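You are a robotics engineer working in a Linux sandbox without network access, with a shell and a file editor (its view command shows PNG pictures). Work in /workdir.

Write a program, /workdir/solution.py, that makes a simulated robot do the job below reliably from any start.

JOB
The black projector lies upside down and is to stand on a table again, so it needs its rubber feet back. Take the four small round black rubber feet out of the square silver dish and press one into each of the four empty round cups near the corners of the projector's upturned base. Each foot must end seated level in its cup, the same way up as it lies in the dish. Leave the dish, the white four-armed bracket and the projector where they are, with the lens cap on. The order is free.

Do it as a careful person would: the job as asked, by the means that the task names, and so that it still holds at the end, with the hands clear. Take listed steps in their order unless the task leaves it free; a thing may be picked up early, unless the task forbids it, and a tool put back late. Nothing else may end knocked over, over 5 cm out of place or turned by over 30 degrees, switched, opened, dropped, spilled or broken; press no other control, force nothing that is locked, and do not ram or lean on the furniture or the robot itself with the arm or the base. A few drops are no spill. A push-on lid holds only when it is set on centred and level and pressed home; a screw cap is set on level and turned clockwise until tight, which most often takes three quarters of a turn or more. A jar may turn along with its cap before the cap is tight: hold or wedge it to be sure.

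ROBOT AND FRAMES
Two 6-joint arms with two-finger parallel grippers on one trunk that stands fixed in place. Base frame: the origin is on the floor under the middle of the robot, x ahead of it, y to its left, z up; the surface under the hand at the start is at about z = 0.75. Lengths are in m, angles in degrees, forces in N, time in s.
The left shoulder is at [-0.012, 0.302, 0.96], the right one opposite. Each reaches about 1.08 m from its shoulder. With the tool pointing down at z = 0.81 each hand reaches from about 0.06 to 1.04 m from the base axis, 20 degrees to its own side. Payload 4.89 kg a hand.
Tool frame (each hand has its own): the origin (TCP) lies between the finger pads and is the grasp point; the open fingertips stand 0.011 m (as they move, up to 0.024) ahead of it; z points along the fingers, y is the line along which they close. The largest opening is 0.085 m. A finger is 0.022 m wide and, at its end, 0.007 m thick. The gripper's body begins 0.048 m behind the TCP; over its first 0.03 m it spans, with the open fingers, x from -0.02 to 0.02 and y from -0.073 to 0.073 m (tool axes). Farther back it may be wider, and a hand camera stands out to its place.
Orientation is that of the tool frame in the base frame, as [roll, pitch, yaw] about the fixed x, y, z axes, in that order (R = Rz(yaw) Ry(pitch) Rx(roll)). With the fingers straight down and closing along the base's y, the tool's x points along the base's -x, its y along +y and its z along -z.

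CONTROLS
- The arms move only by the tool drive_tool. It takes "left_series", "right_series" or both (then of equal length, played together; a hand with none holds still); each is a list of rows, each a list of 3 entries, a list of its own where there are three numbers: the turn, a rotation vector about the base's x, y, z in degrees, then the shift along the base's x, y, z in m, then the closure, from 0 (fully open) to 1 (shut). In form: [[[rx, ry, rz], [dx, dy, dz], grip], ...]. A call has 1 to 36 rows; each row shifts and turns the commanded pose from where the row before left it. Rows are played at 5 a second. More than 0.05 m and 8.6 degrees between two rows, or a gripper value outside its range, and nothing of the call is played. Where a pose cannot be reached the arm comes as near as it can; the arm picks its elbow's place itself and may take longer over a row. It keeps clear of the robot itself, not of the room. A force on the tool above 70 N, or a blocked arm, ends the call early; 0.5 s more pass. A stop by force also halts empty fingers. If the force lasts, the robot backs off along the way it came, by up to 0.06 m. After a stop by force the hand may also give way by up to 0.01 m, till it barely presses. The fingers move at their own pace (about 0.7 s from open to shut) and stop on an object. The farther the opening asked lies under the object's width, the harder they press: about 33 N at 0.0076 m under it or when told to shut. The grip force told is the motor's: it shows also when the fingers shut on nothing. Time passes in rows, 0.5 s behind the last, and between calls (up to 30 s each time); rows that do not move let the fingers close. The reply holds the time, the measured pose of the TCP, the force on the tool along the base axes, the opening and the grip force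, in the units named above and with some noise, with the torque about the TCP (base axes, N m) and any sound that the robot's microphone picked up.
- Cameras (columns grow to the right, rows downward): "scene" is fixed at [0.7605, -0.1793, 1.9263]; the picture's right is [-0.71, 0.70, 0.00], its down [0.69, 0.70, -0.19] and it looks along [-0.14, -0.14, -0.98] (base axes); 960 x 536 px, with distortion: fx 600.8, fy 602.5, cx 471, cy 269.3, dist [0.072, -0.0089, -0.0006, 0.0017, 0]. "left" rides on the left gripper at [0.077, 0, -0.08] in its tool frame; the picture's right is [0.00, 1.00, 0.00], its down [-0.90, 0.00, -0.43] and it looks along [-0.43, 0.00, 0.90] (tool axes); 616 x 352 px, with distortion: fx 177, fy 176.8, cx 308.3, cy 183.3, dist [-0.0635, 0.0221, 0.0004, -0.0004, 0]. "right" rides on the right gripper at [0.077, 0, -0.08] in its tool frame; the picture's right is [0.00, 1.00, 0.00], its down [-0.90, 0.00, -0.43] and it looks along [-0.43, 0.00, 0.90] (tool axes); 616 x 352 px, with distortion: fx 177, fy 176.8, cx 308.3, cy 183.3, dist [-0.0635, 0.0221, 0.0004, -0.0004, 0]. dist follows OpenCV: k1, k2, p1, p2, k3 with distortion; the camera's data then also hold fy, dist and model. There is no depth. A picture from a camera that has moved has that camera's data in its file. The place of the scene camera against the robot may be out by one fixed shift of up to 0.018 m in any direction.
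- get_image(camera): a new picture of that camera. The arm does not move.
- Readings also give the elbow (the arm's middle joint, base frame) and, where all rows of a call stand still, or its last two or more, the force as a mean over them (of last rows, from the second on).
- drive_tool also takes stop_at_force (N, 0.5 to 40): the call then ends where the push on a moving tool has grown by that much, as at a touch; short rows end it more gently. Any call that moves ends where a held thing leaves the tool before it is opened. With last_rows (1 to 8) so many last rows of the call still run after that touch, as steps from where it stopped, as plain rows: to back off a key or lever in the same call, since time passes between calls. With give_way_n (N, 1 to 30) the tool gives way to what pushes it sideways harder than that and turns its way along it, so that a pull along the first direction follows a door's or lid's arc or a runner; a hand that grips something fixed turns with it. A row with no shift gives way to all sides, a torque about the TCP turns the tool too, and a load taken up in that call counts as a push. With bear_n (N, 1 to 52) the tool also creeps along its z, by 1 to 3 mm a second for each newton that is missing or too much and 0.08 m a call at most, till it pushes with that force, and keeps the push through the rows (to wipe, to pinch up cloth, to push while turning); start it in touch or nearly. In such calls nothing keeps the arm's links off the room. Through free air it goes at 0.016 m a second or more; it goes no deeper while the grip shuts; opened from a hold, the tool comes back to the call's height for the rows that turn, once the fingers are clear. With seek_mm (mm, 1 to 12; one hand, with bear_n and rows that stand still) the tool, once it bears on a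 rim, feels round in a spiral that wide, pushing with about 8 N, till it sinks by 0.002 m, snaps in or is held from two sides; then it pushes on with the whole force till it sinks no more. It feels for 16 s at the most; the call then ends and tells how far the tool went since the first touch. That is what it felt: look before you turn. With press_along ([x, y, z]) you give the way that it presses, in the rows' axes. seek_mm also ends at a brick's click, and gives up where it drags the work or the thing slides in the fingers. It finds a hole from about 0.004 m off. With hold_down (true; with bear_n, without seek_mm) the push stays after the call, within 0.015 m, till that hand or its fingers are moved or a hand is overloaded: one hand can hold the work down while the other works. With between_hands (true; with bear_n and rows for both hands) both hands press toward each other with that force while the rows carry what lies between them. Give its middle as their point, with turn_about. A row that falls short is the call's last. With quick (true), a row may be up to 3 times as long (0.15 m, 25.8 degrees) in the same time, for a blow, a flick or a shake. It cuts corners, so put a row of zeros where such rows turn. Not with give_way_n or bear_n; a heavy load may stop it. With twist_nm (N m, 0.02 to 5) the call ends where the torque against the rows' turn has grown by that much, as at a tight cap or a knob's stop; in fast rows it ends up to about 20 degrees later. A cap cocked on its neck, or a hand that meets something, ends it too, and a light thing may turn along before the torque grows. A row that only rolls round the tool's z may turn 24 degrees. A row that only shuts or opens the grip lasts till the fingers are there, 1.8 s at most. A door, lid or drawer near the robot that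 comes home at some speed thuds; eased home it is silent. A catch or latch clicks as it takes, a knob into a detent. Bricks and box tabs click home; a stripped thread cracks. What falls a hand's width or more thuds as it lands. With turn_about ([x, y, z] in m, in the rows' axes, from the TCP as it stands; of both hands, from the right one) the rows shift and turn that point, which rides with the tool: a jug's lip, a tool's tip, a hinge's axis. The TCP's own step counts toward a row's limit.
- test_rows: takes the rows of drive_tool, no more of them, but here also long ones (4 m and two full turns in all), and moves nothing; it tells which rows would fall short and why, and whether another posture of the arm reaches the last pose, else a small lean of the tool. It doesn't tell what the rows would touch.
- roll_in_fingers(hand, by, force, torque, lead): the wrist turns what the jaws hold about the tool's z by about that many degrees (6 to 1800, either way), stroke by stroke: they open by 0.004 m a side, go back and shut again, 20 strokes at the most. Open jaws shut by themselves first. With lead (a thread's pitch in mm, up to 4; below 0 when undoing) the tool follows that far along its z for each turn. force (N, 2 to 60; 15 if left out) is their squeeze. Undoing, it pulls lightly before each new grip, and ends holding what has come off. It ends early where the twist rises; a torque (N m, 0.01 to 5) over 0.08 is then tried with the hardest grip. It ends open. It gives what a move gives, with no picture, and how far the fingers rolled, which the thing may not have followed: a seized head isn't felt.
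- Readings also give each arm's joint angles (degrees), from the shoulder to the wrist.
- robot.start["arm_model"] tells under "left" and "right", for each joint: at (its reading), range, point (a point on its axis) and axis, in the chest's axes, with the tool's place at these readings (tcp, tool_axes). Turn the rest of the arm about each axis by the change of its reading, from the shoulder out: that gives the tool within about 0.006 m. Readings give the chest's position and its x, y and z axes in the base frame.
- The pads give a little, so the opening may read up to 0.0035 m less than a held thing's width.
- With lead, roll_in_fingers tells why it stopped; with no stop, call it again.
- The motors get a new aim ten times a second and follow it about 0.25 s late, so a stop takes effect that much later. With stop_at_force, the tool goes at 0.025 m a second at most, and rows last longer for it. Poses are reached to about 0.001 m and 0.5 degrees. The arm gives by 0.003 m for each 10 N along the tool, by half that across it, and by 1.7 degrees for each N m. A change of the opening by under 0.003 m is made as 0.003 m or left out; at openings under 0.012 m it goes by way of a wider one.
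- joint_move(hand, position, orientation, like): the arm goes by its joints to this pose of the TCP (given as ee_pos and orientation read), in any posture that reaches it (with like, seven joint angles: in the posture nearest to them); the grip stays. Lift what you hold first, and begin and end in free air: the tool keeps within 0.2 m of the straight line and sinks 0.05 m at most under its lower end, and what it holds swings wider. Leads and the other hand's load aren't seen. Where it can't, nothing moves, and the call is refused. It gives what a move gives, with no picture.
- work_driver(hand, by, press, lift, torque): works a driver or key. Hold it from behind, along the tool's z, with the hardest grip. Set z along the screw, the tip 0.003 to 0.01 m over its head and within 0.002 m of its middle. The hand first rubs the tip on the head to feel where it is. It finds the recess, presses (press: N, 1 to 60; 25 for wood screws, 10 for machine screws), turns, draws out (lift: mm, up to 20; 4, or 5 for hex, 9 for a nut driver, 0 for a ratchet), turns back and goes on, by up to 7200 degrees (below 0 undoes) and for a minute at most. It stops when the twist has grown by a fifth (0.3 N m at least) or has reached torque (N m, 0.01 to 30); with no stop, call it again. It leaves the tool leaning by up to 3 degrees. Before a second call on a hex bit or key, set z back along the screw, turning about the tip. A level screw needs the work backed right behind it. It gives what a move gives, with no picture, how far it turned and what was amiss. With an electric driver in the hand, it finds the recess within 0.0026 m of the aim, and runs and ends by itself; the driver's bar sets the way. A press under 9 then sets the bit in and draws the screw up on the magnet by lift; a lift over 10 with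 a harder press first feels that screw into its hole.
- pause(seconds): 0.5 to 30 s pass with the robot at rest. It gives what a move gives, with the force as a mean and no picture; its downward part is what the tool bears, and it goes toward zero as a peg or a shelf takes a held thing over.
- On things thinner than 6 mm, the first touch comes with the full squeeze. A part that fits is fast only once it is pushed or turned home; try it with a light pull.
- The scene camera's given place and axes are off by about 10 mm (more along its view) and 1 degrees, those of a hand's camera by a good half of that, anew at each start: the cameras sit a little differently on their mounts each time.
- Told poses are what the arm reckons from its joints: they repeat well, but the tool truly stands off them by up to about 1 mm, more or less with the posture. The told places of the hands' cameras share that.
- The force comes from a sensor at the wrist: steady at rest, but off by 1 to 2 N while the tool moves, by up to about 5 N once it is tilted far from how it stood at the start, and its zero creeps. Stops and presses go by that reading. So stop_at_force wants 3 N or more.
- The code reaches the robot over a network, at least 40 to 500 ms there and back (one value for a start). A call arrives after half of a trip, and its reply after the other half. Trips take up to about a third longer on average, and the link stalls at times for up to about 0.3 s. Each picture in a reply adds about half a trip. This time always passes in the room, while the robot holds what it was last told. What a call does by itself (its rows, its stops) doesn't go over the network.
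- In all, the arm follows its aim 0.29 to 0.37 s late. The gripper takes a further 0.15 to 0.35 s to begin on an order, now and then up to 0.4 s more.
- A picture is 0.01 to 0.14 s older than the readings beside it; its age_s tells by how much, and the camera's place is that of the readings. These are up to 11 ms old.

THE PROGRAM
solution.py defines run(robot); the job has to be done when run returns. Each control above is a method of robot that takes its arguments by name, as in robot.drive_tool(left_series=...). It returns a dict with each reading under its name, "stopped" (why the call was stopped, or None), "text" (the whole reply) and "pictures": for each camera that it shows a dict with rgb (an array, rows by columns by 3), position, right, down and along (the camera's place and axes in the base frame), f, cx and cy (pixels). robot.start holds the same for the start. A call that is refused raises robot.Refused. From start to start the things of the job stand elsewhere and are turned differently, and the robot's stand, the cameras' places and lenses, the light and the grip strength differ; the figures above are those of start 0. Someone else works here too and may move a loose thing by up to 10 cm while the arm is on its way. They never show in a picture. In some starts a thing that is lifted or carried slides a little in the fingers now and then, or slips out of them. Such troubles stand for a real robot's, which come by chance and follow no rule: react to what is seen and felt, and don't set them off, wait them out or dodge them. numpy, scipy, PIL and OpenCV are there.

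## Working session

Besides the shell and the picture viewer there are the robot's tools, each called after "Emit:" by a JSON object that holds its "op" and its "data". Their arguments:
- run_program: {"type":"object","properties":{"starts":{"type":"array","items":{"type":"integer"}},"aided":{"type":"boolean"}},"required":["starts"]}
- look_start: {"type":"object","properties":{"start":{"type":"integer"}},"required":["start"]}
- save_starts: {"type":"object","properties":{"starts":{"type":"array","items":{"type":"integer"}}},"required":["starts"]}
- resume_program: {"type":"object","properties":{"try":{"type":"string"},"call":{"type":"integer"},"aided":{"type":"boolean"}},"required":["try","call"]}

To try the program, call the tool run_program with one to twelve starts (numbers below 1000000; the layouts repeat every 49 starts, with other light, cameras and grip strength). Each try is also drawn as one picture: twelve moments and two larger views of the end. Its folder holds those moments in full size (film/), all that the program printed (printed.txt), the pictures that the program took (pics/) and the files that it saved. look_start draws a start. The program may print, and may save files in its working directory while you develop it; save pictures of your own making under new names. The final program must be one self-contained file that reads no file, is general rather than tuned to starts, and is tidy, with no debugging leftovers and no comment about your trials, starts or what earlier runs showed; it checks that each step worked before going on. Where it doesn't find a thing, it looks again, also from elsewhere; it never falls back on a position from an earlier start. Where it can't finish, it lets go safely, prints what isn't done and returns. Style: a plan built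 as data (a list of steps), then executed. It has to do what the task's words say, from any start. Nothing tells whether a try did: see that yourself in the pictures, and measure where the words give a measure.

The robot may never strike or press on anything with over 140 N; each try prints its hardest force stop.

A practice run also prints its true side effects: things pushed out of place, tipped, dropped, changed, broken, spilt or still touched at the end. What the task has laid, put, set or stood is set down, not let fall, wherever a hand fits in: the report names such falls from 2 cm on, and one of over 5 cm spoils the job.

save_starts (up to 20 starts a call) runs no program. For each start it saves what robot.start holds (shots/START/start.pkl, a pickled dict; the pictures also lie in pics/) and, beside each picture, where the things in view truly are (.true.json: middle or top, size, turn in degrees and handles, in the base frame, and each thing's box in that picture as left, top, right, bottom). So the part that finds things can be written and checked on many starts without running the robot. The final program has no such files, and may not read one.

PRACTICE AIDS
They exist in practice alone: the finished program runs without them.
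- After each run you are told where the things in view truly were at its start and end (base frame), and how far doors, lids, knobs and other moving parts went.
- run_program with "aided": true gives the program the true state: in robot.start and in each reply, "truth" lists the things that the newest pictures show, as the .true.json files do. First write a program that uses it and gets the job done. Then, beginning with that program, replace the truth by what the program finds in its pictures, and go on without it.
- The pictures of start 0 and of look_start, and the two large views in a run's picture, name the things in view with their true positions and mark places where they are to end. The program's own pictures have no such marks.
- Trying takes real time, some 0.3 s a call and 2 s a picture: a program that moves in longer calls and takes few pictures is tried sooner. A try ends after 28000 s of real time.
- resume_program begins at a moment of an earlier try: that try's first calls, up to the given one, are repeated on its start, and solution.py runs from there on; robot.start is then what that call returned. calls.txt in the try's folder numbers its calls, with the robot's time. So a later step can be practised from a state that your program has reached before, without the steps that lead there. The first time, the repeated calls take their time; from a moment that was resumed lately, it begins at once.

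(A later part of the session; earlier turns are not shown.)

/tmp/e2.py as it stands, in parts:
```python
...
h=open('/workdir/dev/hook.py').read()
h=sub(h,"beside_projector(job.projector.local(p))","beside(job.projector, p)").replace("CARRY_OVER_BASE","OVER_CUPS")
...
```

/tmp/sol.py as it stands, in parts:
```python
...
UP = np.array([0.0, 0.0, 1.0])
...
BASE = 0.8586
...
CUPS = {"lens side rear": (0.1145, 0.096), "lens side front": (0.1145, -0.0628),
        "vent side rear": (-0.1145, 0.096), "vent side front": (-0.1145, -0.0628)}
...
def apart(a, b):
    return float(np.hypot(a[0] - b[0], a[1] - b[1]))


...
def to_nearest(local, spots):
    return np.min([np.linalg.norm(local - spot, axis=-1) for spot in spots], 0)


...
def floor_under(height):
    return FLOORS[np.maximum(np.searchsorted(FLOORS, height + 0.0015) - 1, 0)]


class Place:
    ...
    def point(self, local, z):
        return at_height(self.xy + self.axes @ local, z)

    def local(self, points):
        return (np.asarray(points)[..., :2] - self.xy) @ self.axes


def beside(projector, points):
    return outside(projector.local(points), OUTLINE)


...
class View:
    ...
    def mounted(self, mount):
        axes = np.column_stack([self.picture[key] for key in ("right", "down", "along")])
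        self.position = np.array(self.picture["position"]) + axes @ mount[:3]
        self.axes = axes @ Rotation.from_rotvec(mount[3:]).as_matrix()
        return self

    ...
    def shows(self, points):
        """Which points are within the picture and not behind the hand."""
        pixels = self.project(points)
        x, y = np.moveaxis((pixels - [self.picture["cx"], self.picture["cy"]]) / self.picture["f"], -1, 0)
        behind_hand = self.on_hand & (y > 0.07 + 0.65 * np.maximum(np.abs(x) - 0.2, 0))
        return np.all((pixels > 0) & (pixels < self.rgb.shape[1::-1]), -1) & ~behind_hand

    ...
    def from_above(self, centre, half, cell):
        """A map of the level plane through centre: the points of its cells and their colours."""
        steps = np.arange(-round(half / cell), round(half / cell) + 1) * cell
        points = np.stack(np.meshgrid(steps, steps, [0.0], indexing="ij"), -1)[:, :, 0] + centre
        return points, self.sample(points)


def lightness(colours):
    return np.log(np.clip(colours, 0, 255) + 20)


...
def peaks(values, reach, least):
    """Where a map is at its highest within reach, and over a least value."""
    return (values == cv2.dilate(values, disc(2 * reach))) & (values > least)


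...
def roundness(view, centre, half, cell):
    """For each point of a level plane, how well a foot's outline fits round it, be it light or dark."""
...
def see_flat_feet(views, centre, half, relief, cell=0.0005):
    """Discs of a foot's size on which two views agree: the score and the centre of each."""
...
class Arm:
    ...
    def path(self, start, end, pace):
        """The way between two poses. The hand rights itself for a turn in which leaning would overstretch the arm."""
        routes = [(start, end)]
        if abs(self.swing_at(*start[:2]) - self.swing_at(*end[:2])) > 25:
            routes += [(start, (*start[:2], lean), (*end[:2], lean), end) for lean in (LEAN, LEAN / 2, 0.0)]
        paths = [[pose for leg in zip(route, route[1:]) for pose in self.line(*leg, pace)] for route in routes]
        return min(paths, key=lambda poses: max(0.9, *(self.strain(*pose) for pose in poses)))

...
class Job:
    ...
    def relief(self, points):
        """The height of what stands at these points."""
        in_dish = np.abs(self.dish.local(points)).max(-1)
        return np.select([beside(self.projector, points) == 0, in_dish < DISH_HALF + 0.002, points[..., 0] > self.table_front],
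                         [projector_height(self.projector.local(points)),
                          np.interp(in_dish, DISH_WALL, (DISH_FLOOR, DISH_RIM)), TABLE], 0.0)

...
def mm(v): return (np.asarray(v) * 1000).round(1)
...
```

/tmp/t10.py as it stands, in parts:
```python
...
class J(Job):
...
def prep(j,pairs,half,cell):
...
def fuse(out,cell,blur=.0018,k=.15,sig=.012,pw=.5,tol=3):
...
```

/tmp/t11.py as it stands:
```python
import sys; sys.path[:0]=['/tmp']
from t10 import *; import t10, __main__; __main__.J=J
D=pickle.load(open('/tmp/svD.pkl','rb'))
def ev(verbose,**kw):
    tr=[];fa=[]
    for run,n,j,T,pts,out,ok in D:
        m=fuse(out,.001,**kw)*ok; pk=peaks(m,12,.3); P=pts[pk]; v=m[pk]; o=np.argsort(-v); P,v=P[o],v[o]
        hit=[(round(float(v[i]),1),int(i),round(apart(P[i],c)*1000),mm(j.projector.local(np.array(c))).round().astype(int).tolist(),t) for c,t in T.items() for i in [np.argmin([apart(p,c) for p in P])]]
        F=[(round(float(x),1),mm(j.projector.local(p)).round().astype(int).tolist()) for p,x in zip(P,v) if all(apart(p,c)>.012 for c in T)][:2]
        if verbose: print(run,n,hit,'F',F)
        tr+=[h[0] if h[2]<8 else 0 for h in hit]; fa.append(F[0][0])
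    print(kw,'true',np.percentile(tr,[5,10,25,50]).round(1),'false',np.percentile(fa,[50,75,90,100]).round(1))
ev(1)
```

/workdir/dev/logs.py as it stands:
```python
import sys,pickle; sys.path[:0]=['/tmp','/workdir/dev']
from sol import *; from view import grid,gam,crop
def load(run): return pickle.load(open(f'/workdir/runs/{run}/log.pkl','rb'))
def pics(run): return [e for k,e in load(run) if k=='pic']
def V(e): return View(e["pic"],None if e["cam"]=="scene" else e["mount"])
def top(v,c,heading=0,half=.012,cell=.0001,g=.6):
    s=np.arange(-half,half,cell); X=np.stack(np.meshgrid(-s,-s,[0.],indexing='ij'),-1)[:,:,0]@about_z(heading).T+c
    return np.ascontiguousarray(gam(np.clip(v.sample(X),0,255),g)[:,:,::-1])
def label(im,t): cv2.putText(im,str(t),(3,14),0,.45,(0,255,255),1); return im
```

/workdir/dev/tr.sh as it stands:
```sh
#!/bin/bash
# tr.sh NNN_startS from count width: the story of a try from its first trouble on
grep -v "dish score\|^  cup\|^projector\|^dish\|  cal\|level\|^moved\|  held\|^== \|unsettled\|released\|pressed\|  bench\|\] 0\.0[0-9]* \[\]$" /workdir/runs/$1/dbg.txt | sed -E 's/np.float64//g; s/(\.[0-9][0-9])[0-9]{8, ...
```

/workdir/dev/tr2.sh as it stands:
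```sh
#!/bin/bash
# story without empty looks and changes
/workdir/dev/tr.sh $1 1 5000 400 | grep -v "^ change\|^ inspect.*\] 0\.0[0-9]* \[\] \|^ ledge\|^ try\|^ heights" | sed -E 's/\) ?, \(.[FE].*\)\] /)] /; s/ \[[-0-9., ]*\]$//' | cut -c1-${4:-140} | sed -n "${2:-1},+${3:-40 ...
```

```bash
cd /workdir; ls -la /tmp/svD.pkl /tmp/sv_035* ; time python3 /tmp/t11.py 2>&1 | cut -c1-220 | tail -50; cat /tmp/ed.py
```

```text
-rw-r--r-- 1 agent agent 662669636 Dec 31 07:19 /tmp/svD.pkl
-rw-r--r-- 1 agent agent  21564890 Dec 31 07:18 /tmp/sv_035_start0.pkl
-rw-r--r-- 1 agent agent  21566366 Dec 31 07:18 /tmp/sv_035_start10.pkl
-rw-r--r-- 1 agent agent  11757104 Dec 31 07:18 /tmp/sv_035_start16.pkl
-rw-r--r-- 1 agent agent  21560480 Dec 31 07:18 /tmp/sv_035_start4.pkl
-rw-r--r-- 1 agent agent   9800640 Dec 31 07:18 /tmp/sv_035_start7.pkl
-rw-r--r-- 1 agent agent  21564892 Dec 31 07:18 /tmp/sv_035_start8.pkl
start0 0 [(4.1, 0, 5, [107, -53], 65)] F [(3.7, [-89, -122]), (3.4, [-128, -21])]
start0 1 [(4.5, 0, 4, [107, -53], 65)] F [(3.2, [-129, -30]), (3.1, [-126, 60])]
start0 2 [(4.0, 0, 4, [107, -53], 65)] F [(4.0, [-130, -29]), (3.6, [-92, -117])]
start0 3 [(4.3, 0, 5, [107, -53], 65)] F [(4.1, [-129, -24]), (3.7, [-95, -106])]
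start0 4 [(6.1, 0, 3, [-60, 132], 0), (4.2, 1, 4, [107, -53], 65)] F [(3.6, [-94, -60]), (3.5, [-113, -32])]
start0 5 [(4.1, 1, 5, [107, -53], 65)] F [(4.3, [-130, -21]), (3.3, [-110, -33])]
start10 0 [(3.7, 0, 8, [105, -57], 79)] F [(2.8, [130, -50]), (2.6, [34, 110])]
start10 1 [(3.7, 1, 10, [105, -57], 79), (4.2, 0, 3, [-98, -100], 8)] F [(3.7, [134, -72]), (3.7, [142, -52])]
start10 2 [(3.7, 3, 10, [105, -57], 79), (4.3, 0, 3, [-95, -101], 8)] F [(4.1, [134, -72]), (3.8, [142, -51])]
start10 3 [(3.6, 2, 9, [105, -57], 79), (4.2, 0, 3, [-95, -101], 8)] F [(3.7, [134, -72]), (3.5, [142, -52])]
start10 7 [(3.9, 3, 10, [105, -57], 80), (4.2, 0, 3, [-94, -101], 7)] F [(4.1, [134, -72]), (4.0, [142, -52])]
start10 8 [(3.6, 1, 10, [105, -57], 80)] F [(3.7, [142, -52]), (3.4, [134, -71])]
start16 0 [] F [(3.3, [-127, 8]), (3.1, [-128, 28])]
start16 1 [] F [(3.1, [-127, 5]), (3.1, [-128, 25])]
start16 2 [] F [(3.3, [-129, 22]), (2.6, [-133, 60])]
start16 3 [(5.3, 0, 4, [-17, -115], 6)] F [(4.9, [110, 120]), (3.7, [-127, 9])]
start16 4 [(7.2, 0, 5, [-16, -56], 90)] F [(4.8, [110, 120]), (3.3, [-126, 5])]
start4 0 [(5.6, 0, 3, [1, 24], 0)] F [(3.1, [-127, 33]), (3.1, [52, 143])]
start4 1 [(5.8, 0, 4, [1, 24], 0)] F [(3.8, [-126, 42]), (2.8, [-2, 143])]
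start4 2 [(5.7, 0, 4, [1, 24], 0)] F [(3.4, [-193, 155]), (3.0, [-144, -27])]
start4 3 [(5.6, 0, 4, [1, 24], 0), (3.4, 7, 5, [140, 19], 0)] F [(5.4, [-93, -127]), (4.1, [-194, 154])]
start7 0 [(6.0, 0, 1, [-48, 3], 0)] F [(3.0, [73, 18]), (2.9, [-73, -78])]
start7 1 [(4.7, 0, 5, [-71, -114], 6)] F [(3.6, [-129, 48]), (3.5, [-130, 27])]
start7 2 [(4.4, 0, 2, [-71, -114], 6)] F [(3.7, [-129, 48]), (3.3, [-94, -83])]
start7 3 [(4.5, 0, 5, [-71, -114], 6)] F [(3.1, [-93, -82]), (3.1, [-131, 52])]
start8 0 [(6.1, 0, 2, [106, 84], 0)] F [(3.7, [211, 125]), (2.9, [-130, 13])]
start8 1 [(4.4, 1, 9, [-140, 20], 0), (6.2, 0, 2, [106, 84], 0)] F [(4.0, [-129, 26]), (2.7, [-131, 129])]
start8 2 [(4.7, 1, 8, [-135, 18], 81), (6.1, 0, 2, [106, 84], 0)] F [(2.8, [-81, 132]), (2.6, [-11, 133])]
start8 3 [(7.0, 0, 4, [-133, 17], 122), (6.1, 1, 2, [106, 84], 0)] F [(2.3, [206, 130]), (2.2, [23, 24])]
start8 4 [(4.8, 1, 9, [-136, 17], 90), (6.1, 0, 2, [106, 84], 0)] F [(2.5, [-127, 57]), (2.4, [-130, 129])]
{} true [0.  0.  3.4 4.3] false [3.7 4.  4.4 5.4]
def sub(s,a,b):
    assert s.count(a)==1,(s.count(a),a); return s.replace(a,b)
def between(s,a,b,new):
    assert s.count(a)==1,(s.count(a),a); i=s.index(a); j=s.index(b,i); return s[:i]+new+s[j:]
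real	0m3.108s
user	0m2.941s
sys	0m0.304s
```

```bash
cd /workdir; dev/tr2.sh 035_start10 1 75 170
```

```text
STOP stopped in row 12 (left hand): the held thing left the tool; [ 0.1 -0.4 0. ] 0.0055
TROUBLE carry left arm: the foot slipped out of the fingers at [0.804 0.1208 0.8665] [([0.803, 0.122, 0.862], 0), d d d ]
 inspect [0.804 0.1208 0.8586] 0.06 [('F', 0.89, 1, [1.0, -0.2, -0.9])]
 inspect [0.804 0.1218 0.8586] 0.01 [('F', 0.87, 1, [1.0, -0.2, -0.9])]
 way 0.01 12 -34 40.0
grip floor -1.6 up 0.3 0.0104 22.7
held [ 0.5 -0.3 1.3] true ([0.3, -0.1, 1.1], 0)
grip floor -1.1 up 0.1 0.0104 22.6
held [0.2 0.2 1. ] true ([0.4, 0.6, 1.4], 2)
foot 3 [-0.1, 0.1, 0.3] 4.9 0.94
grip floor -1.8 up 0.2 0.0104 22.9
held [0. 0.1 1.6] true ([0.2, 0.1, 1.6], 0)
TEST {'at': (14, 5), 'cup': True}
PUT 0.01 [(array([104., -56.]), 0.864, 79)]
TROUBLE carry test at [ 0.7943 -0.0202 0.895 ] [([0.797, -0.049, 0.864], 79)]
 inspect [ 0.7945 -0.02 0.8586] 0.06 [('F', 0.66, 1, [2.0, -1.5, -2.9])]
 inspect [0.804 0.1218 0.8586] 0.06 [('F', 0.51, 1, [33.5, 145.3, -2.9])]
 inspect [0.747 0.0618 0.8586] 0.01 [('F', 0.5, 0, [-50.0, 108.3, -2.9])]
 inspect [ 0.532 -0.052 0.7538] 0.06 [('F', 0.97, 1, [0.0, 0.5, 0.3])]
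 inspect [ 0.512 -0.0315 0.7538] 0.01 [('F', 0.95, 1, [0.0, 0.5, 0.3])]
 way 0.12 100 -145 40.0
grip floor -1.6 up -0.2 0.0104 22.9
held [0. 0.3 1.9] true ([1.0, 0.3, 1.9], 0)
grip floor -1.0 up -0.2 0.0104 20.9
held [0.2 0.4 1.2] true ([0.1, 0.7, 1.8], 1)
foot 1 [0.1, 0.0, 0.3] 4.8 1.0
grip floor -1.7 up 0.0 0.0104 22.9
held [ 0.2 -0.2 1.7] true ([0.7, 0.4, 1.8], 0)
TEST {'at': (-100, -100)}
PUT 0.13 [(array([104., -57.]), 0.864, 79)]
TROUBLE carry test at [0.7203 0.1413 0.895 ] [([0.797, -0.049, 0.864], 79)]
 inspect [0.6963 0.1353 0.847 ] 0.01 [('F', 0.52, 1, [-1.7, 0.8, 0.5])]
 way 0.11 12 -36 40.0
 lies 4.2 40.0 ([189.3, -85.9, 13.8], 79) None
 way 0.11 12 -36 40.0
grip floor -0.8 up 0.9 0.008 6.7
STOP stopped in row 4 (left hand): the held thing left the tool; [-0.3 -1.9 -0.3] 0.0055
TROUBLE fetch left arm: the foot slipped out of the fingers at [0.6949 0.1321 0.8622] [([0.797, -0.049, 0.864], 79), ([0.697, 0.129, 0.848], 8)]
 inspect [ 0.6954 -0.0102 0.844 ] 0.01 [('E', 0.46, 1, [-98.6, 49.8, -17.5])]
 way 0.18 30 -63 58.0
 lies -1.1 58.0 ([89.6, 65.7, 21.1], 79)
 inspect [0.6984 0.0008 0.844 ] 0.06 [('F', 0.52, 0, [51.4, -78.2, 13.1])]
 inspect [0.7484 0.0508 0.8586] 0.01 [('F', 0.50, 0, [-49.6, 109.3, -2.9])]
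 inspect [ 0.9588 -0.0064 0.8586] 0.01 [('E', 0.58, 1, [4.8, 17.6, -6.9])]
 way 0.4 40 -65 58.0
 lies 0.3 58.0 ([15.0, -11.7, 9.1], 0)
 inspect [ 0.9598 -0.0044 0.8586] 0.01 [('E', 0.68, 1, [4.8, 18.6, -6.9])]
 way 1.55 40 -65 58.0
 lies 0.2 58.0 ([16.0, -12.0, 9.2], 0)
 inspect [0.6971 0.1326 0.847 ] 0.01 [('F', 0.56, 1, [-0.9, 0.6, 0.5])]
 way 0.11 12 -37 40.0
 lies 4.2 40.0 ([188.7, -83.9, 13.8], 79) None
 way 0.11 12 -37 40.0
grip floor -0.8 up 1.3 0.0076 19.0
STOP stopped in row 4 (left hand): the held thing left the tool; [-1. 0.9 -0.5] 0.0051
TROUBLE fetch left arm: the foot slipped out of the fingers at [0.695 0.1307 0.862 ] [([0.797, -0.049, 0.864], 79), ([0.697, 0.129, 0.848], 8)]
 inspect [0.6974 0.1312 0.847 ] 0.01 [('F', 0.57, 1, [-0.1, -0.3, 0.5])]
 way 0.1 12 -37 40.0
 lies 4.5 40.0 ([185.8, -83.5, 13.5], 80) None
 way 0.1 12 -37 40.0
grip floor 0.0 up 0.8 0.008 5.6
STOP stopped in row 3 (left hand): the held thing left the tool; [ 0.6 0. -0.3] 0.0061
TROUBLE fetch left arm: the foot slipped out of the fingers at [0.6974 0.1288 0.8622] [([0.797, -0.049, 0.864], 80), ([0.697, 0.128, 0.848], 7)]
 inspect [0.6974 0.1288 0.847 ] 0.06 [('F', 0.44, 1, [-0.6, 1.3, 0.5])]
 inspect [0.6964 0.1293 0.847 ] 0.01 [('F', 0.56, 1, [-1.1, 0.8, 0.4])]
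 inspect [0.6975 0.1322 0.847 ] 0.01 [('F', 0.51, 1, [-1.0, 1.2, 0.4])]
 way 0.11 12 -37 40.0
 lies 4.6 40.0 ([187.1, -82.9, 13.5], 80) None
 way 0.11 12 -37 40.0
STOP stopped in row 3 (left hand): the held thing left the tool; [ 0.1 -0.4 -0.1] 0.0025
TROUBLE fetch left arm: stopped in row 3 (left hand): the held thing left the tool; at [0.6959 0.1294 0.8477] [([0.797, -0.049, 0.864], 80), ([0.708, 0.109, 0.849], 171)]
 inspect [0.6959 0.1294 0.847 ] 0.06 [('F', 0.97, 0, [-0.1, -0.1, -0.0])]
 inspect [0.7079 0.1089 0.847 ] 0.01 [('F', 0.88, 0, [-0.6, -0.1, -0.1])]
 way 0.18 110 -136 40.0
grip floor -1.0 up -0.6 0.0101 22.1
held [0.2 0. 1.6] true ([-0.4, 0.7, 1.5], 171)
```

```bash
cd /workdir; cat > /tmp/t12.py <<'E'
import sys; sys.path[:0]=['/tmp']
from t10 import *; import t10, __main__; __main__.J=J
D=pickle.load(open('/tmp/svD.pkl','rb'))
def ev(verbose,step=True,**kw):
    tr=[];fa=[];rk=[]
    for run,n,j,T,pts,out,ok in D:
        g=pts[...,2]-.0025
        ok2=ok&((np.abs(g-floor_under(g))<.004) if step else True)
        m=fuse(out,.001,**kw)*ok2; pk=peaks(m,12,.3); P=pts[pk]; v=m[pk]; o=np.argsort(-v); P,v=P[o],v[o]
        hit=[(round(float(v[i]),1),int(i),round(apart(P[i],c)*1000),mm(j.projector.local(np.array(c))).round().astype(int).tolist(),t) for c,t in T.items() for i in [np.argmin([apart(p,c) for p in P])]]
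        F=[(round(float(x),1),mm(j.projector.local(p)).round().astype(int).tolist()) for p,x in zip(P,v) if all(apart(p,c)>.012 for c in T)][:2]
        if verbose: print(run,n,hit,'F',F)
        tr+=[h[0] if h[2]<11 else 0 for h in hit]; fa.append(F[0][0]); rk+=[h[0]/F[0][0] if h[2]<11 else 0 for h in hit]
    print(step,kw,'true',np.percentile(tr,[5,10,25,50]).round(1),'false',np.percentile(fa,[50,75,90,100]).round(1),'ratio',np.percentile(rk,[5,10,25,50]).round(2))
ev(0,step=False); ev(0)
for kw in (dict(tol=5),dict(k=.3),dict(k=.5),dict(sig=.025),dict(pw=.3),dict(pw=.7),dict(blur=.0012),dict(blur=.0025),dict(tol=5,k=.3,sig=.02)): ev(0,**kw)
E
python3 /tmp/t12.py 2>&1 | cut -c1-200
```

```text
False {} true [3.6 3.7 4.1 4.5] false [3.7 4.  4.4 5.4] ratio [0.94 0.97 1.04 1.19]
True {} true [3.6 3.7 4.1 4.4] false [3.6 3.7 4.2 5.4] ratio [0.94 0.97 1.08 1.22]
True {'tol': 5} true [1.8 2.4 2.9 3.5] false [2.7 2.9 3.2 3.9] ratio [0.49 0.89 1.   1.31]
True {'k': 0.3} true [2.2 3.  3.5 3.7] false [3.  3.3 3.5 4.7] ratio [0.46 0.94 1.03 1.31]
True {'k': 0.5} true [1.8 2.6 2.9 3.3] false [2.6 2.9 3.2 4.2] ratio [0.42 0.92 1.03 1.26]
True {'sig': 0.025} true [2.8 2.9 3.2 3.5] false [2.7 3.  3.3 4.2] ratio [0.93 0.96 1.07 1.28]
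True {'pw': 0.3} true [4.4 4.5 4.8 5.2] false [4.4 4.6 5.  6.7] ratio [0.96 0.99 1.04 1.19]
True {'pw': 0.7} true [3.  3.  3.5 3.7] false [3.  3.2 3.7 4.3] ratio [0.88 0.92 1.12 1.28]
True {'blur': 0.0012} true [3.6 3.7 4.3 4.6] false [3.4 3.8 4.1 6.4] ratio [0.89 0.94 1.18 1.32]
True {'blur': 0.0025} true [3.5 3.6 3.7 4.1] false [3.5 3.9 4.2 4.7] ratio [0.88 0.95 1.02 1.23]
True {'tol': 5, 'k': 0.3, 'sig': 0.02} true [1.4 1.8 2.1 2.6] false [2.  2.2 2.4 2.9] ratio [0.47 0.89 1.   1.35]
```

```bash
cd /workdir; cat > /tmp/t13.py <<'E'
import sys; sys.path[:0]=['/tmp']
from t10 import *
rows=[]
for f,n in (('/tmp/sv_035_start16.pkl',3),('/tmp/sv_035_start0.pkl',2)):
    S=pickle.load(open(f,'rb'))[n]; j=J(S)
    for key in ('before','after'):
        rows.append(np.hstack([top(V(e).mounted(S['after'][0]['mount']),j.projector.point((0,0.0),BASE),j.projector.yaw+90,half=.17,cell=.001,g=.6) for e in S[key]]))
cv2.imwrite('/tmp/a.png',np.vstack(rows))
E
python3 /tmp/t13.py
```

```text
(no output)
```

View /tmp/a.png

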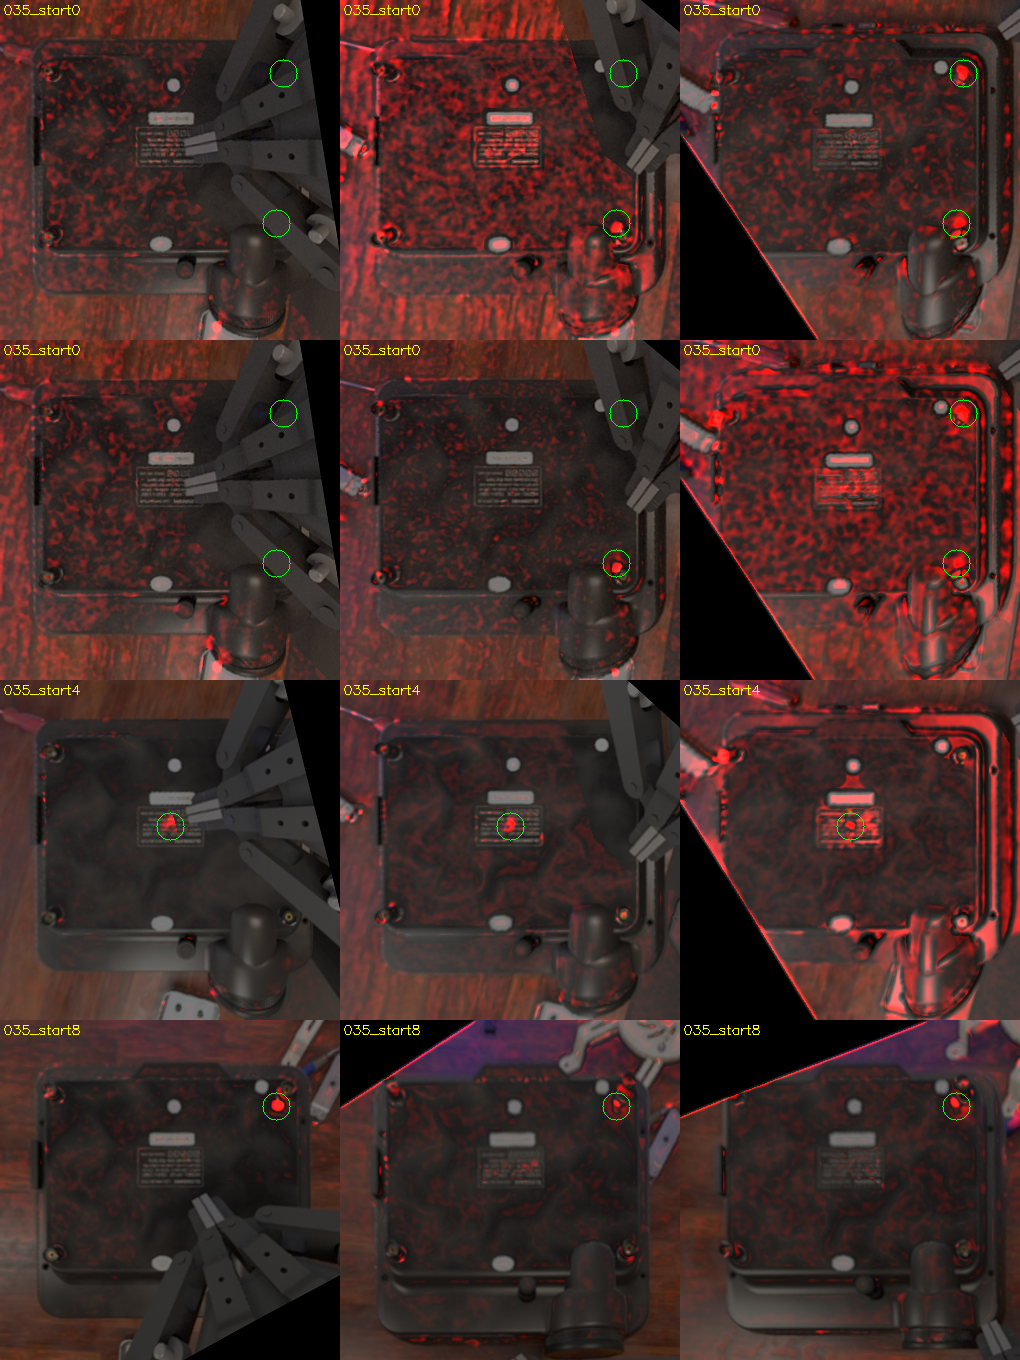

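```bash
cd /workdir; cat > /tmp/t14.py <<'E'
import sys; sys.path[:0]=['/tmp']
import t10; from t10 import *
def in_sight2(view, points, relief):
    rays = (view.position - points) / (view.position - points)[..., 2:]
    clear = [relief(points + rays * up) < points[..., 2] + up + 0.001 for up in (0.004, 0.008, 0.05, 0.09)]
    backed = relief(points - rays * 0.008) > points[..., 2] - 0.02
    return view.shows(points) & np.all(clear, 0) & backed
t10.in_sight=in_sight2
D=[]
for f in sorted(glob.glob('/tmp/sv_035*.pkl')):
    last=None
    for n,S in enumerate(pickle.load(open(f,'rb'))):
        j=J(S); cups=[j.projector.point(c,.868) for c in CUPS.values()]
        ft=lambda es:{tuple(t['centre']):t['tilt'] for e in es for t in e['truth'] or [] if 'rubber foot' in t['name'] and min(apart(t['centre'],c) for c in cups)>.004 and apart(t['centre'],j.dish.xy)>.06}
        T={c:t for c,t in ft(S['after']).items()}; key=(sorted(T),S['before'][0]['clock'])
        if key==last and n>3: continue
        last=key
        pairs=[(V(a).mounted(b['mount']),V(b)) for a,b in zip(S['before'],S['after'])]
        pts,out=prep(j,pairs,.22,.001)
        ok=(np.abs(j.dish.local(pts)).max(-1)>.06)&(to_nearest(j.projector.local(pts),CUPS.values())>.011)&(beside(j.projector,pts)<.06)
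        D.append((S['run'][4:],n,j,T,pts.astype(np.float32),out,ok))
def ev(verbose,step=True,**kw):
    tr=[];fa=[];rk=[]
    for run,n,j,T,pts,out,ok in D:
        g=pts[...,2]-.0025
        ok2=ok&((np.abs(g-floor_under(g))<.004) if step else True)
        m=fuse(out,.001,**kw)*ok2; pk=peaks(m,12,.3); P=pts[pk]; v=m[pk]; o=np.argsort(-v); P,v=P[o],v[o]
        hit=[(round(float(v[i]),1),int(i),round(apart(P[i],c)*1000),mm(j.projector.local(np.array(c))).round().astype(int).tolist(),t) for c,t in T.items() for i in [np.argmin([apart(p,c) for p in P])]]
        F=[(round(float(x),1),mm(j.projector.local(p)).round().astype(int).tolist()) for p,x in zip(P,v) if all(apart(p,c)>.012 for c in T)][:2]
        if verbose: print(run,n,hit,'F',F)
        tr+=[h[0] if h[2]<11 else 0 for h in hit]; fa.append(F[0][0]); rk+=[h[0]/F[0][0] if h[2]<11 else 0 for h in hit]
    print(step,kw,'true',np.percentile(tr,[5,10,25,50]).round(1),'false',np.percentile(fa,[50,75,90,100]).round(1),'ratio',np.percentile(rk,[5,10,25,50]).round(2))
ev(0,step=False); ev(0); ev(1,blur=.0013,step=False)
for kw in (dict(k=.3),dict(sig=.02),dict(pw=.7),dict(k=.25,sig=.018)): ev(0,blur=.0013,**kw)
E
python3 /tmp/t14.py 2>&1 | cut -c1-200; rm /tmp/svD.pkl
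```

```text
False {} true [3.5 3.7 4.1 4.5] false [3.6 4.  4.4 5.2] ratio [0.87 0.95 1.05 1.19]
True {} true [3.5 3.7 4.1 4.3] false [3.6 3.7 4.2 5.2] ratio [0.87 0.96 1.08 1.17]
start0 0 [(4.2, 0, 4, [107, -53], 65)] F [(3.4, [-89, -122]), (3.4, [-128, -23])]
start0 1 [(4.8, 0, 4, [107, -53], 65)] F [(3.2, [-130, -31]), (3.2, [-126, 62])]
start0 2 [(4.2, 0, 4, [107, -53], 65)] F [(3.9, [-130, -30]), (3.3, [-92, -117])]
start0 3 [(4.6, 0, 4, [107, -53], 65)] F [(3.8, [-129, -24]), (3.5, [-96, -105])]
start0 4 [(6.4, 0, 2, [-60, 132], 0), (4.4, 1, 4, [107, -53], 65)] F [(3.4, [-113, -32]), (3.3, [-130, -25])]
start0 5 [(4.2, 0, 4, [107, -53], 65)] F [(4.0, [-129, -21]), (3.3, [-110, -33])]
start10 0 [(3.6, 0, 8, [105, -57], 79)] F [(2.9, [34, 110]), (2.8, [131, -50])]
start10 1 [(3.7, 1, 8, [105, -57], 79), (4.5, 0, 3, [-98, -100], 8)] F [(3.6, [134, -72]), (3.3, [131, -50])]
start10 2 [(3.7, 2, 10, [105, -57], 79), (4.6, 0, 3, [-95, -101], 8)] F [(3.9, [134, -72]), (3.4, [131, -50])]
start10 3 [(3.6, 2, 9, [105, -57], 79), (4.5, 0, 3, [-95, -101], 8)] F [(3.8, [134, -72]), (3.3, [4, -21])]
start10 7 [(3.8, 2, 10, [105, -57], 80), (4.5, 0, 2, [-94, -101], 7)] F [(3.9, [134, -72]), (2.9, [131, -50])]
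start10 8 [(3.6, 0, 10, [105, -57], 80)] F [(3.4, [133, -70]), (3.3, [131, -50])]
start16 0 [] F [(3.3, [-130, 8]), (3.1, [-129, 28])]
start16 1 [] F [(3.0, [-128, 4]), (2.9, [-128, 24])]
start16 2 [] F [(3.2, [-129, 22]), (2.9, [-133, 60])]
start16 3 [(5.7, 0, 4, [-17, -115], 6)] F [(4.6, [111, 120]), (3.3, [-127, 28])]
start16 4 [(7.7, 0, 5, [-16, -56], 90)] F [(4.6, [111, 119]), (3.0, [-127, 4])]
start4 0 [(5.1, 0, 4, [1, 24], 0)] F [(3.0, [-127, 32]), (3.0, [52, 144])]
start4 1 [(5.2, 0, 4, [1, 24], 0)] F [(3.4, [-126, 42]), (2.6, [-12, 142])]
start4 2 [(5.2, 0, 4, [1, 24], 0)] F [(3.5, [-97, -114]), (2.9, [-126, -20])]
start4 3 [(5.1, 1, 4, [1, 24], 0), (3.7, 5, 5, [140, 19], 0)] F [(5.9, [-97, -118]), (4.1, [-124, -23])]
start7 0 [(6.1, 0, 0, [-48, 3], 0)] F [(3.1, [-112, -85]), (3.0, [-73, -78])]
start7 1 [(5.0, 0, 4, [-71, -114], 6)] F [(3.6, [-129, 48]), (3.6, [-130, 27])]
start7 2 [(4.6, 0, 1, [-71, -114], 6)] F [(3.6, [-129, 48]), (3.4, [-93, -82])]
start7 3 [(4.8, 0, 5, [-71, -114], 6)] F [(3.3, [80, 18]), (3.3, [-92, -82])]
start8 0 [(6.5, 0, 2, [106, 84], 0)] F [(3.7, [211, 125]), (2.9, [-130, 13])]
start8 1 [(3.9, 1, 12, [-140, 20], 0), (6.6, 0, 2, [106, 84], 0)] F [(2.7, [163, 149]), (2.7, [-134, 107])]
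start8 2 [(4.5, 1, 7, [-135, 18], 81), (6.5, 0, 2, [106, 84], 0)] F [(2.7, [-81, 129]), (2.5, [131, 30])]
start8 3 [(6.8, 0, 4, [-133, 17], 122), (6.5, 1, 2, [106, 84], 0)] F [(2.3, [23, 23]), (2.2, [206, 131])]
start8 4 [(4.7, 1, 9, [-136, 17], 90), (6.5, 0, 2, [106, 84], 0)] F [(2.3, [-126, 56]), (2.2, [131, 32])]
False {'blur': 0.0013} true [3.6 3.7 4.2 4.6] false [3.4 3.8 4.1 5.9] ratio [0.82 0.95 1.08 1.28]
True {'blur': 0.0013, 'k': 0.3} true [2.3 3.  3.2 3.9] false [2.9 3.1 3.3 5.5] ratio [0.44 0.87 1.17 1.31]
True {'blur': 0.0013, 'sig': 0.02} true [3.1 3.2 3.6 3.8] false [2.9 3.1 3.5 4.8] ratio [0.94 0.97 1.15 1.31]
True {'blur': 0.0013, 'pw': 0.7} true [3.  3.  3.6 4. ] false [2.8 3.2 3.5 4.8] ratio [0.87 0.9  1.14 1.32]
True {'blur': 0.0013, 'k': 0.25, 'sig': 0.018} true [2.9 2.9 3.2 3.7] false [2.7 3.  3.2 4.8] ratio [0.91 0.95 1.18 1.3 ]
```

```bash
cd /workdir; sed -i 's/backed = .*/backed = relief(points - rays * 0.006) > points[..., 2] - 0.005/' /tmp/t14.py; python3 /tmp/t14.py 2>&1 | cut -c1-200
```

```text
False {} true [3.5 3.7 4.1 4.4] false [3.  3.6 3.7 5.4] ratio [0.93 1.08 1.17 1.4 ]
True {} true [3.5 3.7 4.1 4.4] false [3.  3.6 3.7 5.4] ratio [0.93 1.08 1.17 1.4 ]
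start0 0 [(4.3, 0, 4, [107, -53], 65)] F [(3.4, [-89, -122]), (3.2, [-114, -35])]
start0 1 [(4.8, 0, 4, [107, -53], 65)] F [(2.9, [-94, -69]), (2.9, [-54, 60])]
start0 2 [(4.2, 0, 4, [107, -53], 65)] F [(3.3, [-92, -117]), (3.1, [-96, -62])]
start0 3 [(4.6, 0, 4, [107, -53], 65)] F [(3.4, [-96, -105]), (3.2, [-48, 64])]
start0 4 [(6.4, 0, 2, [-60, 132], 0), (4.4, 1, 4, [107, -53], 65)] F [(3.4, [-113, -32]), (3.3, [-94, -62])]
start0 5 [(4.2, 0, 4, [107, -53], 65)] F [(3.3, [-110, -33]), (3.1, [-98, -51])]
start10 0 [(3.6, 0, 8, [105, -57], 79)] F [(2.8, [34, 110]), (2.8, [99, -14])]
start10 1 [(3.7, 1, 8, [105, -57], 79), (4.5, 0, 3, [-98, -100], 8)] F [(3.1, [137, -73]), (2.8, [102, -12])]
start10 2 [(3.7, 1, 10, [105, -57], 79), (4.6, 0, 3, [-95, -101], 8)] F [(3.2, [136, -73]), (3.0, [139, -49])]
start10 3 [(3.6, 1, 9, [105, -57], 79), (4.5, 0, 3, [-95, -101], 8)] F [(3.3, [4, -21]), (3.2, [82, -4])]
start10 7 [(3.8, 1, 10, [105, -57], 80), (4.5, 0, 2, [-94, -101], 7)] F [(3.4, [137, -73]), (3.1, [140, -51])]
start10 8 [(3.6, 0, 10, [105, -57], 80)] F [(2.8, [104, 9]), (2.8, [139, -51])]
start16 0 [] F [(2.6, [-64, 72]), (2.5, [-105, 59])]
start16 1 [] F [(2.7, [-54, 82]), (2.7, [-92, 78])]
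start16 2 [] F [(2.5, [-56, 71]), (2.5, [-94, 80])]
start16 3 [(5.7, 0, 4, [-17, -115], 6)] F [(3.8, [111, 124]), (2.7, [-105, 59])]
start16 4 [(7.7, 0, 5, [-16, -56], 90)] F [(3.6, [112, 125]), (2.9, [-58, 68])]
start4 0 [(5.1, 0, 4, [1, 24], 0)] F [(3.0, [52, 144]), (2.6, [-142, 127])]
start4 1 [(5.2, 0, 4, [1, 24], 0)] F [(2.6, [-12, 142]), (2.0, [-44, 142])]
start4 2 [(5.2, 0, 4, [1, 24], 0)] F [(3.4, [-97, -114]), (2.8, [-92, -67])]
start4 3 [(5.1, 1, 4, [1, 24], 0), (3.7, 3, 5, [140, 19], 0)] F [(6.1, [-93, -126]), (3.8, [-102, -57])]
start7 0 [(6.0, 0, 1, [-48, 3], 0)] F [(3.0, [74, 17]), (2.9, [101, 69])]
start7 1 [(5.0, 0, 4, [-71, -114], 6)] F [(3.0, [97, -7]), (2.9, [76, 19])]
start7 2 [(4.6, 0, 1, [-71, -114], 6)] F [(3.1, [87, 4]), (3.0, [98, -9])]
start7 3 [(4.7, 0, 5, [-71, -114], 6)] F [(3.3, [80, 17]), (3.0, [41, -32])]
start8 0 [(6.5, 0, 2, [106, 84], 0)] F [(3.7, [211, 125]), (2.4, [163, 147])]
start8 1 [(2.7, 2, 4, [-140, 20], 0), (6.6, 0, 2, [106, 84], 0)] F [(2.7, [163, 149]), (2.4, [205, 131])]
start8 2 [(3.9, 1, 4, [-135, 18], 81), (6.5, 0, 2, [106, 84], 0)] F [(3.1, [-81, 130]), (2.5, [207, 131])]
start8 3 [(5.1, 1, 4, [-133, 17], 122), (6.5, 0, 2, [106, 84], 0)] F [(2.3, [23, 23]), (2.2, [206, 131])]
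start8 4 [(4.1, 1, 3, [-136, 17], 90), (6.5, 0, 2, [106, 84], 0)] F [(2.0, [-131, 129]), (2.0, [207, 129])]
False {'blur': 0.0013} true [3.6 3.7 4.1 4.6] false [3.1 3.4 3.6 6.1] ratio [0.97 1.11 1.27 1.44]
True {'blur': 0.0013, 'k': 0.3} true [2.9 3.  3.1 3.9] false [2.7 3.  3.1 5.6] ratio [0.81 1.04 1.17 1.45]
True {'blur': 0.0013, 'sig': 0.02} true [3.1 3.2 3.6 3.9] false [2.7 2.9 3.2 5. ] ratio [1.04 1.11 1.29 1.42]
True {'blur': 0.0013, 'pw': 0.7} true [2.9 3.  3.6 4. ] false [2.7 2.9 3.2 4.9] ratio [0.86 1.03 1.3  1.43]
True {'blur': 0.0013, 'k': 0.25, 'sig': 0.018} true [2.8 2.9 3.2 3.6] false [2.5 2.7 2.9 5. ] ratio [0.92 1.08 1.22 1.44]
```

```bash
cd /workdir; cat > /tmp/t15.py <<'E'
import sys; sys.path[:0]=['/tmp']
from t10 import *
P=[e for e in pics('035_start4') if 'inspect' in e['where'] or 'look_from_near' in e['where']]
S=pickle.load(open('/tmp/sv_035_start4.pkl','rb'))[0]; j=J(S); c=j.projector.point((.001,.024),BASE)
Q=[e for e in P if apart(e['point'],c)<.055 and e['point'][2]>.87]
print(len(Q),[(round(e['clock']),mm(e['point']-c).round().tolist()) for e in Q[:8]])
ims=[]
for a,b in list(zip(Q[::2],Q[1::2]))[:3]:
    vs=[V(a),V(b)]
    for v in vs:
        ims.append(top(v,c+.004*UP,0,half=.016,cell=.0001))
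        pts,sc=roundness(v,c+.004*UP,.008,.0005); k=np.unravel_index(sc.argmax(),sc.shape); print(round(sc.max(),2),mm(pts[k]-c),end=' | ')
        pts,sc=roundness(v,c+.005*UP,.008,.0005); k=np.unravel_index(sc.argmax(),sc.shape); print(round(sc.max(),2),mm(pts[k]-c))
    print([(round(s,2),mm(p-c)) for s,p,_ in see_flat_feet(vs,c,.01,j.relief)])
cv2.imwrite('/tmp/a.png',np.vstack([np.hstack(ims[0::2]),np.hstack(ims[1::2])]))
E
python3 /tmp/t15.py
```

```text
92 [(139, [28.0, -39.0, 30.0]), (158, [43.0, -21.0, 30.0]), (160, [3.0, -51.0, 30.0]), (182, [28.0, -38.0, 30.0]), (198, [43.0, -20.0, 29.0]), (199, [3.0, -51.0, 30.0]), (223, [28.0, -38.0, 30.0]), (586, [22.0, 16.0, 30.0])]
0.36 [7.5 7.5 4. ] | 0.36 [7.5 7.  5. ]
0.36 [8.  7.5 4. ] | 0.37 [8.  7.5 5. ]
[(np.float32(0.36), array([7.5, 7.5, 2.5]))]
0.39 [7.5 7.5 4. ] | 0.4 [7.5 7.  5. ]
0.4 [7.5 7.5 4. ] | 0.4 [7.5 7.5 5. ]
[(np.float32(0.39), array([7.5, 7.5, 2.5]))]
0.36 [8.  7.5 4. ] | 0.35 [8.  7.5 5. ]
0.38 [7.  7.5 4. ] | 0.38 [7.5 7.  5. ]
[(np.float32(0.34), array([8. , 7. , 2.5]))]
```

View /tmp/a.png

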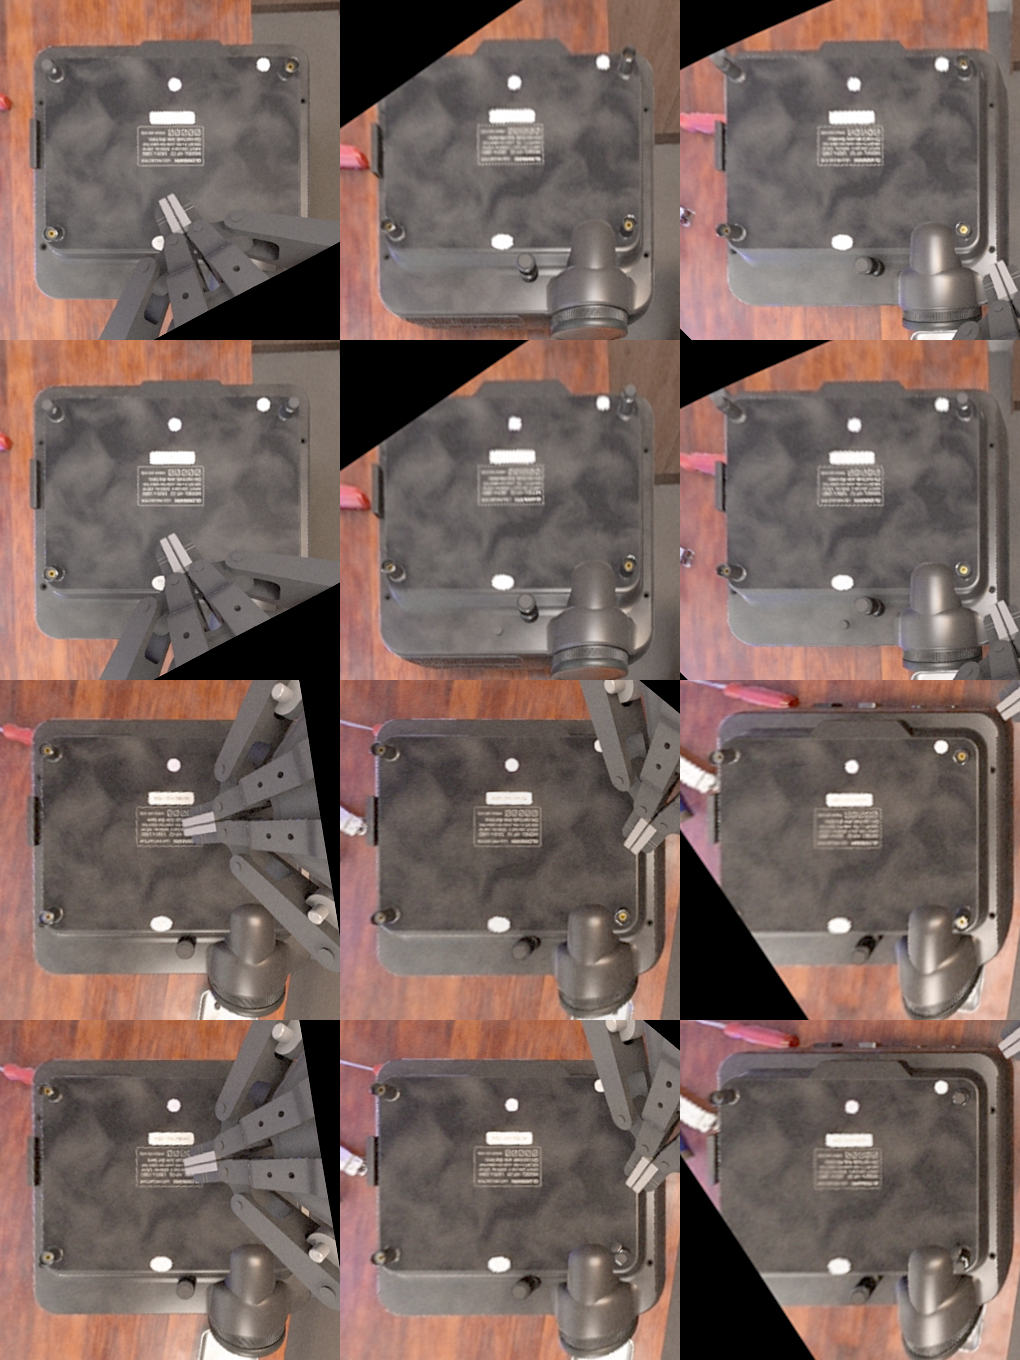

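```bash
cd /workdir; cat > /tmp/t16.py <<'E'
import sys; sys.path[:0]=['/tmp']
from t10 import *
def blank(view, centre, half, cell):
    points, colours = view.from_above(centre, half + 0.008, cell)
    light = cv2.GaussianBlur(lightness(colours), (0, 0), 0.0005 / cell)
    along, across = np.gradient(light, cell / 0.001, axis=(0, 1))
    steep = (along ** 2 + across ** 2).mean(2)
    steps = np.arange(-round(0.0075 / cell), round(0.0075 / cell) + 1) * cell
    offsets = steps[:, None] + 1j * steps
    core = 1.0*(np.abs(offsets) < 0.004)
    sides = [1.0*((np.abs(np.abs(offsets) - 0.0062) < 0.0013) & ((offsets * t).real > 0)) for t in np.exp(1j*np.radians(range(0,360,45)))]
    busy = np.min([cv2.filter2D(steep, -1, s / s.sum()) for s in sides], 0)
    r = np.sqrt(busy/(cv2.filter2D(steep, -1, core/core.sum())+0.01**2))
    rim = round(0.008 / cell)
    return points[rim:-rim, rim:-rim], (r * view.shows(points))[rim:-rim, rim:-rim]
for st in (4,7):
    P=[e for e in pics(f'035_start{st}') if 'inspect' in e['where']]
    S=pickle.load(open(f'/tmp/sv_035_start{st}.pkl','rb'))[0]; j=J(S); c=j.projector.point((.001,.024),BASE)
    Q=[(a,b) for a,b in zip(P[::2],P[1::2]) if apart(a['point'],c)<.12 and a['point'][2]>.87]
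    for a,b in Q[:12]:
        (pts,s1),(_,s2)=[blank(V(e),c+.004*UP,.05,.0005) for e in (a,b)]
        s=np.minimum(s1,s2).astype(np.float32); pk=peaks(s,10,1.5); o=np.argsort(-s[pk])[:4]
        print(st,round(apart(a['point'],c)*1000),[(round(float(v),1),mm(j.projector.local(p)).round().tolist()) for v,p in zip(s[pk][o],pts[pk][o])])
E
python3 /tmp/t16.py
```

```text
4 113 [(10.1, [4.0, 54.0]), (9.6, [-14.0, 54.0]), (9.4, [-6.0, 54.0]), (2.7, [0.0, 24.0])]
4 68 [(3.7, [0.0, 25.0]), (1.6, [-7.0, -19.0])]
4 64 [(12.5, [-4.0, 53.0]), (7.9, [17.0, 53.0]), (2.9, [0.0, 24.0]), (1.8, [-7.0, -19.0])]
4 48 [(4.0, [0.0, 25.0]), (1.7, [-7.0, -19.0])]
4 78 [(14.6, [-14.0, 54.0]), (10.8, [3.0, 54.0]), (10.6, [-4.0, 53.0]), (8.9, [15.0, 54.0])]
4 62 [(13.0, [-5.0, 53.0]), (11.1, [5.0, 54.0]), (11.1, [17.0, 54.0]), (3.2, [0.0, 24.0])]
4 67 [(3.7, [1.0, 25.0])]
4 48 [(3.9, [0.0, 25.0]), (1.7, [-9.0, -20.0])]
4 80 [(11.2, [-5.0, 53.0]), (9.3, [-15.0, 53.0]), (6.8, [16.0, 53.0]), (2.9, [1.0, 25.0])]
4 63 [(12.5, [-4.0, 54.0]), (8.0, [18.0, 54.0]), (2.9, [0.0, 25.0]), (1.9, [-8.0, -19.0])]
4 67 [(3.6, [0.0, 25.0]), (1.6, [-8.0, -20.0])]
4 96 []
7 58 [(7.6, [-5.0, 50.0]), (5.9, [-14.0, 50.0]), (1.7, [-37.0, 4.0])]
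7 31 [(1.6, [-39.0, 5.0])]
7 66 [(8.4, [-4.0, 49.0]), (8.3, [-14.0, 48.0]), (3.0, [2.0, 80.0]), (1.9, [-38.0, 4.0])]
7 31 [(1.5, [-39.0, 6.0])]
7 99 [(6.5, [-5.0, 48.0]), (6.3, [18.0, 48.0]), (5.6, [3.0, 80.0]), (4.8, [-15.0, 48.0])]
7 115 [(2.1, [-18.0, 49.0])]
7 65 []
7 109 []
7 67 [(7.6, [-6.0, 49.0]), (6.8, [-14.0, 48.0]), (6.6, [6.0, 49.0]), (6.0, [17.0, 49.0])]
7 69 [(6.8, [16.0, 48.0]), (6.8, [-15.0, 48.0]), (6.6, [5.0, 48.0]), (6.1, [-8.0, 48.0])]
7 103 []
7 65 [(8.5, [-15.0, 49.0]), (7.8, [17.0, 49.0]), (6.5, [-5.0, 49.0]), (6.1, [3.0, 49.0])]/tmp/t16.py:13: RuntimeWarning: invalid value encountered in sqrt
  r = np.sqrt(busy/(cv2.filter2D(steep, -1, core/core.sum())+0.01**2))
```

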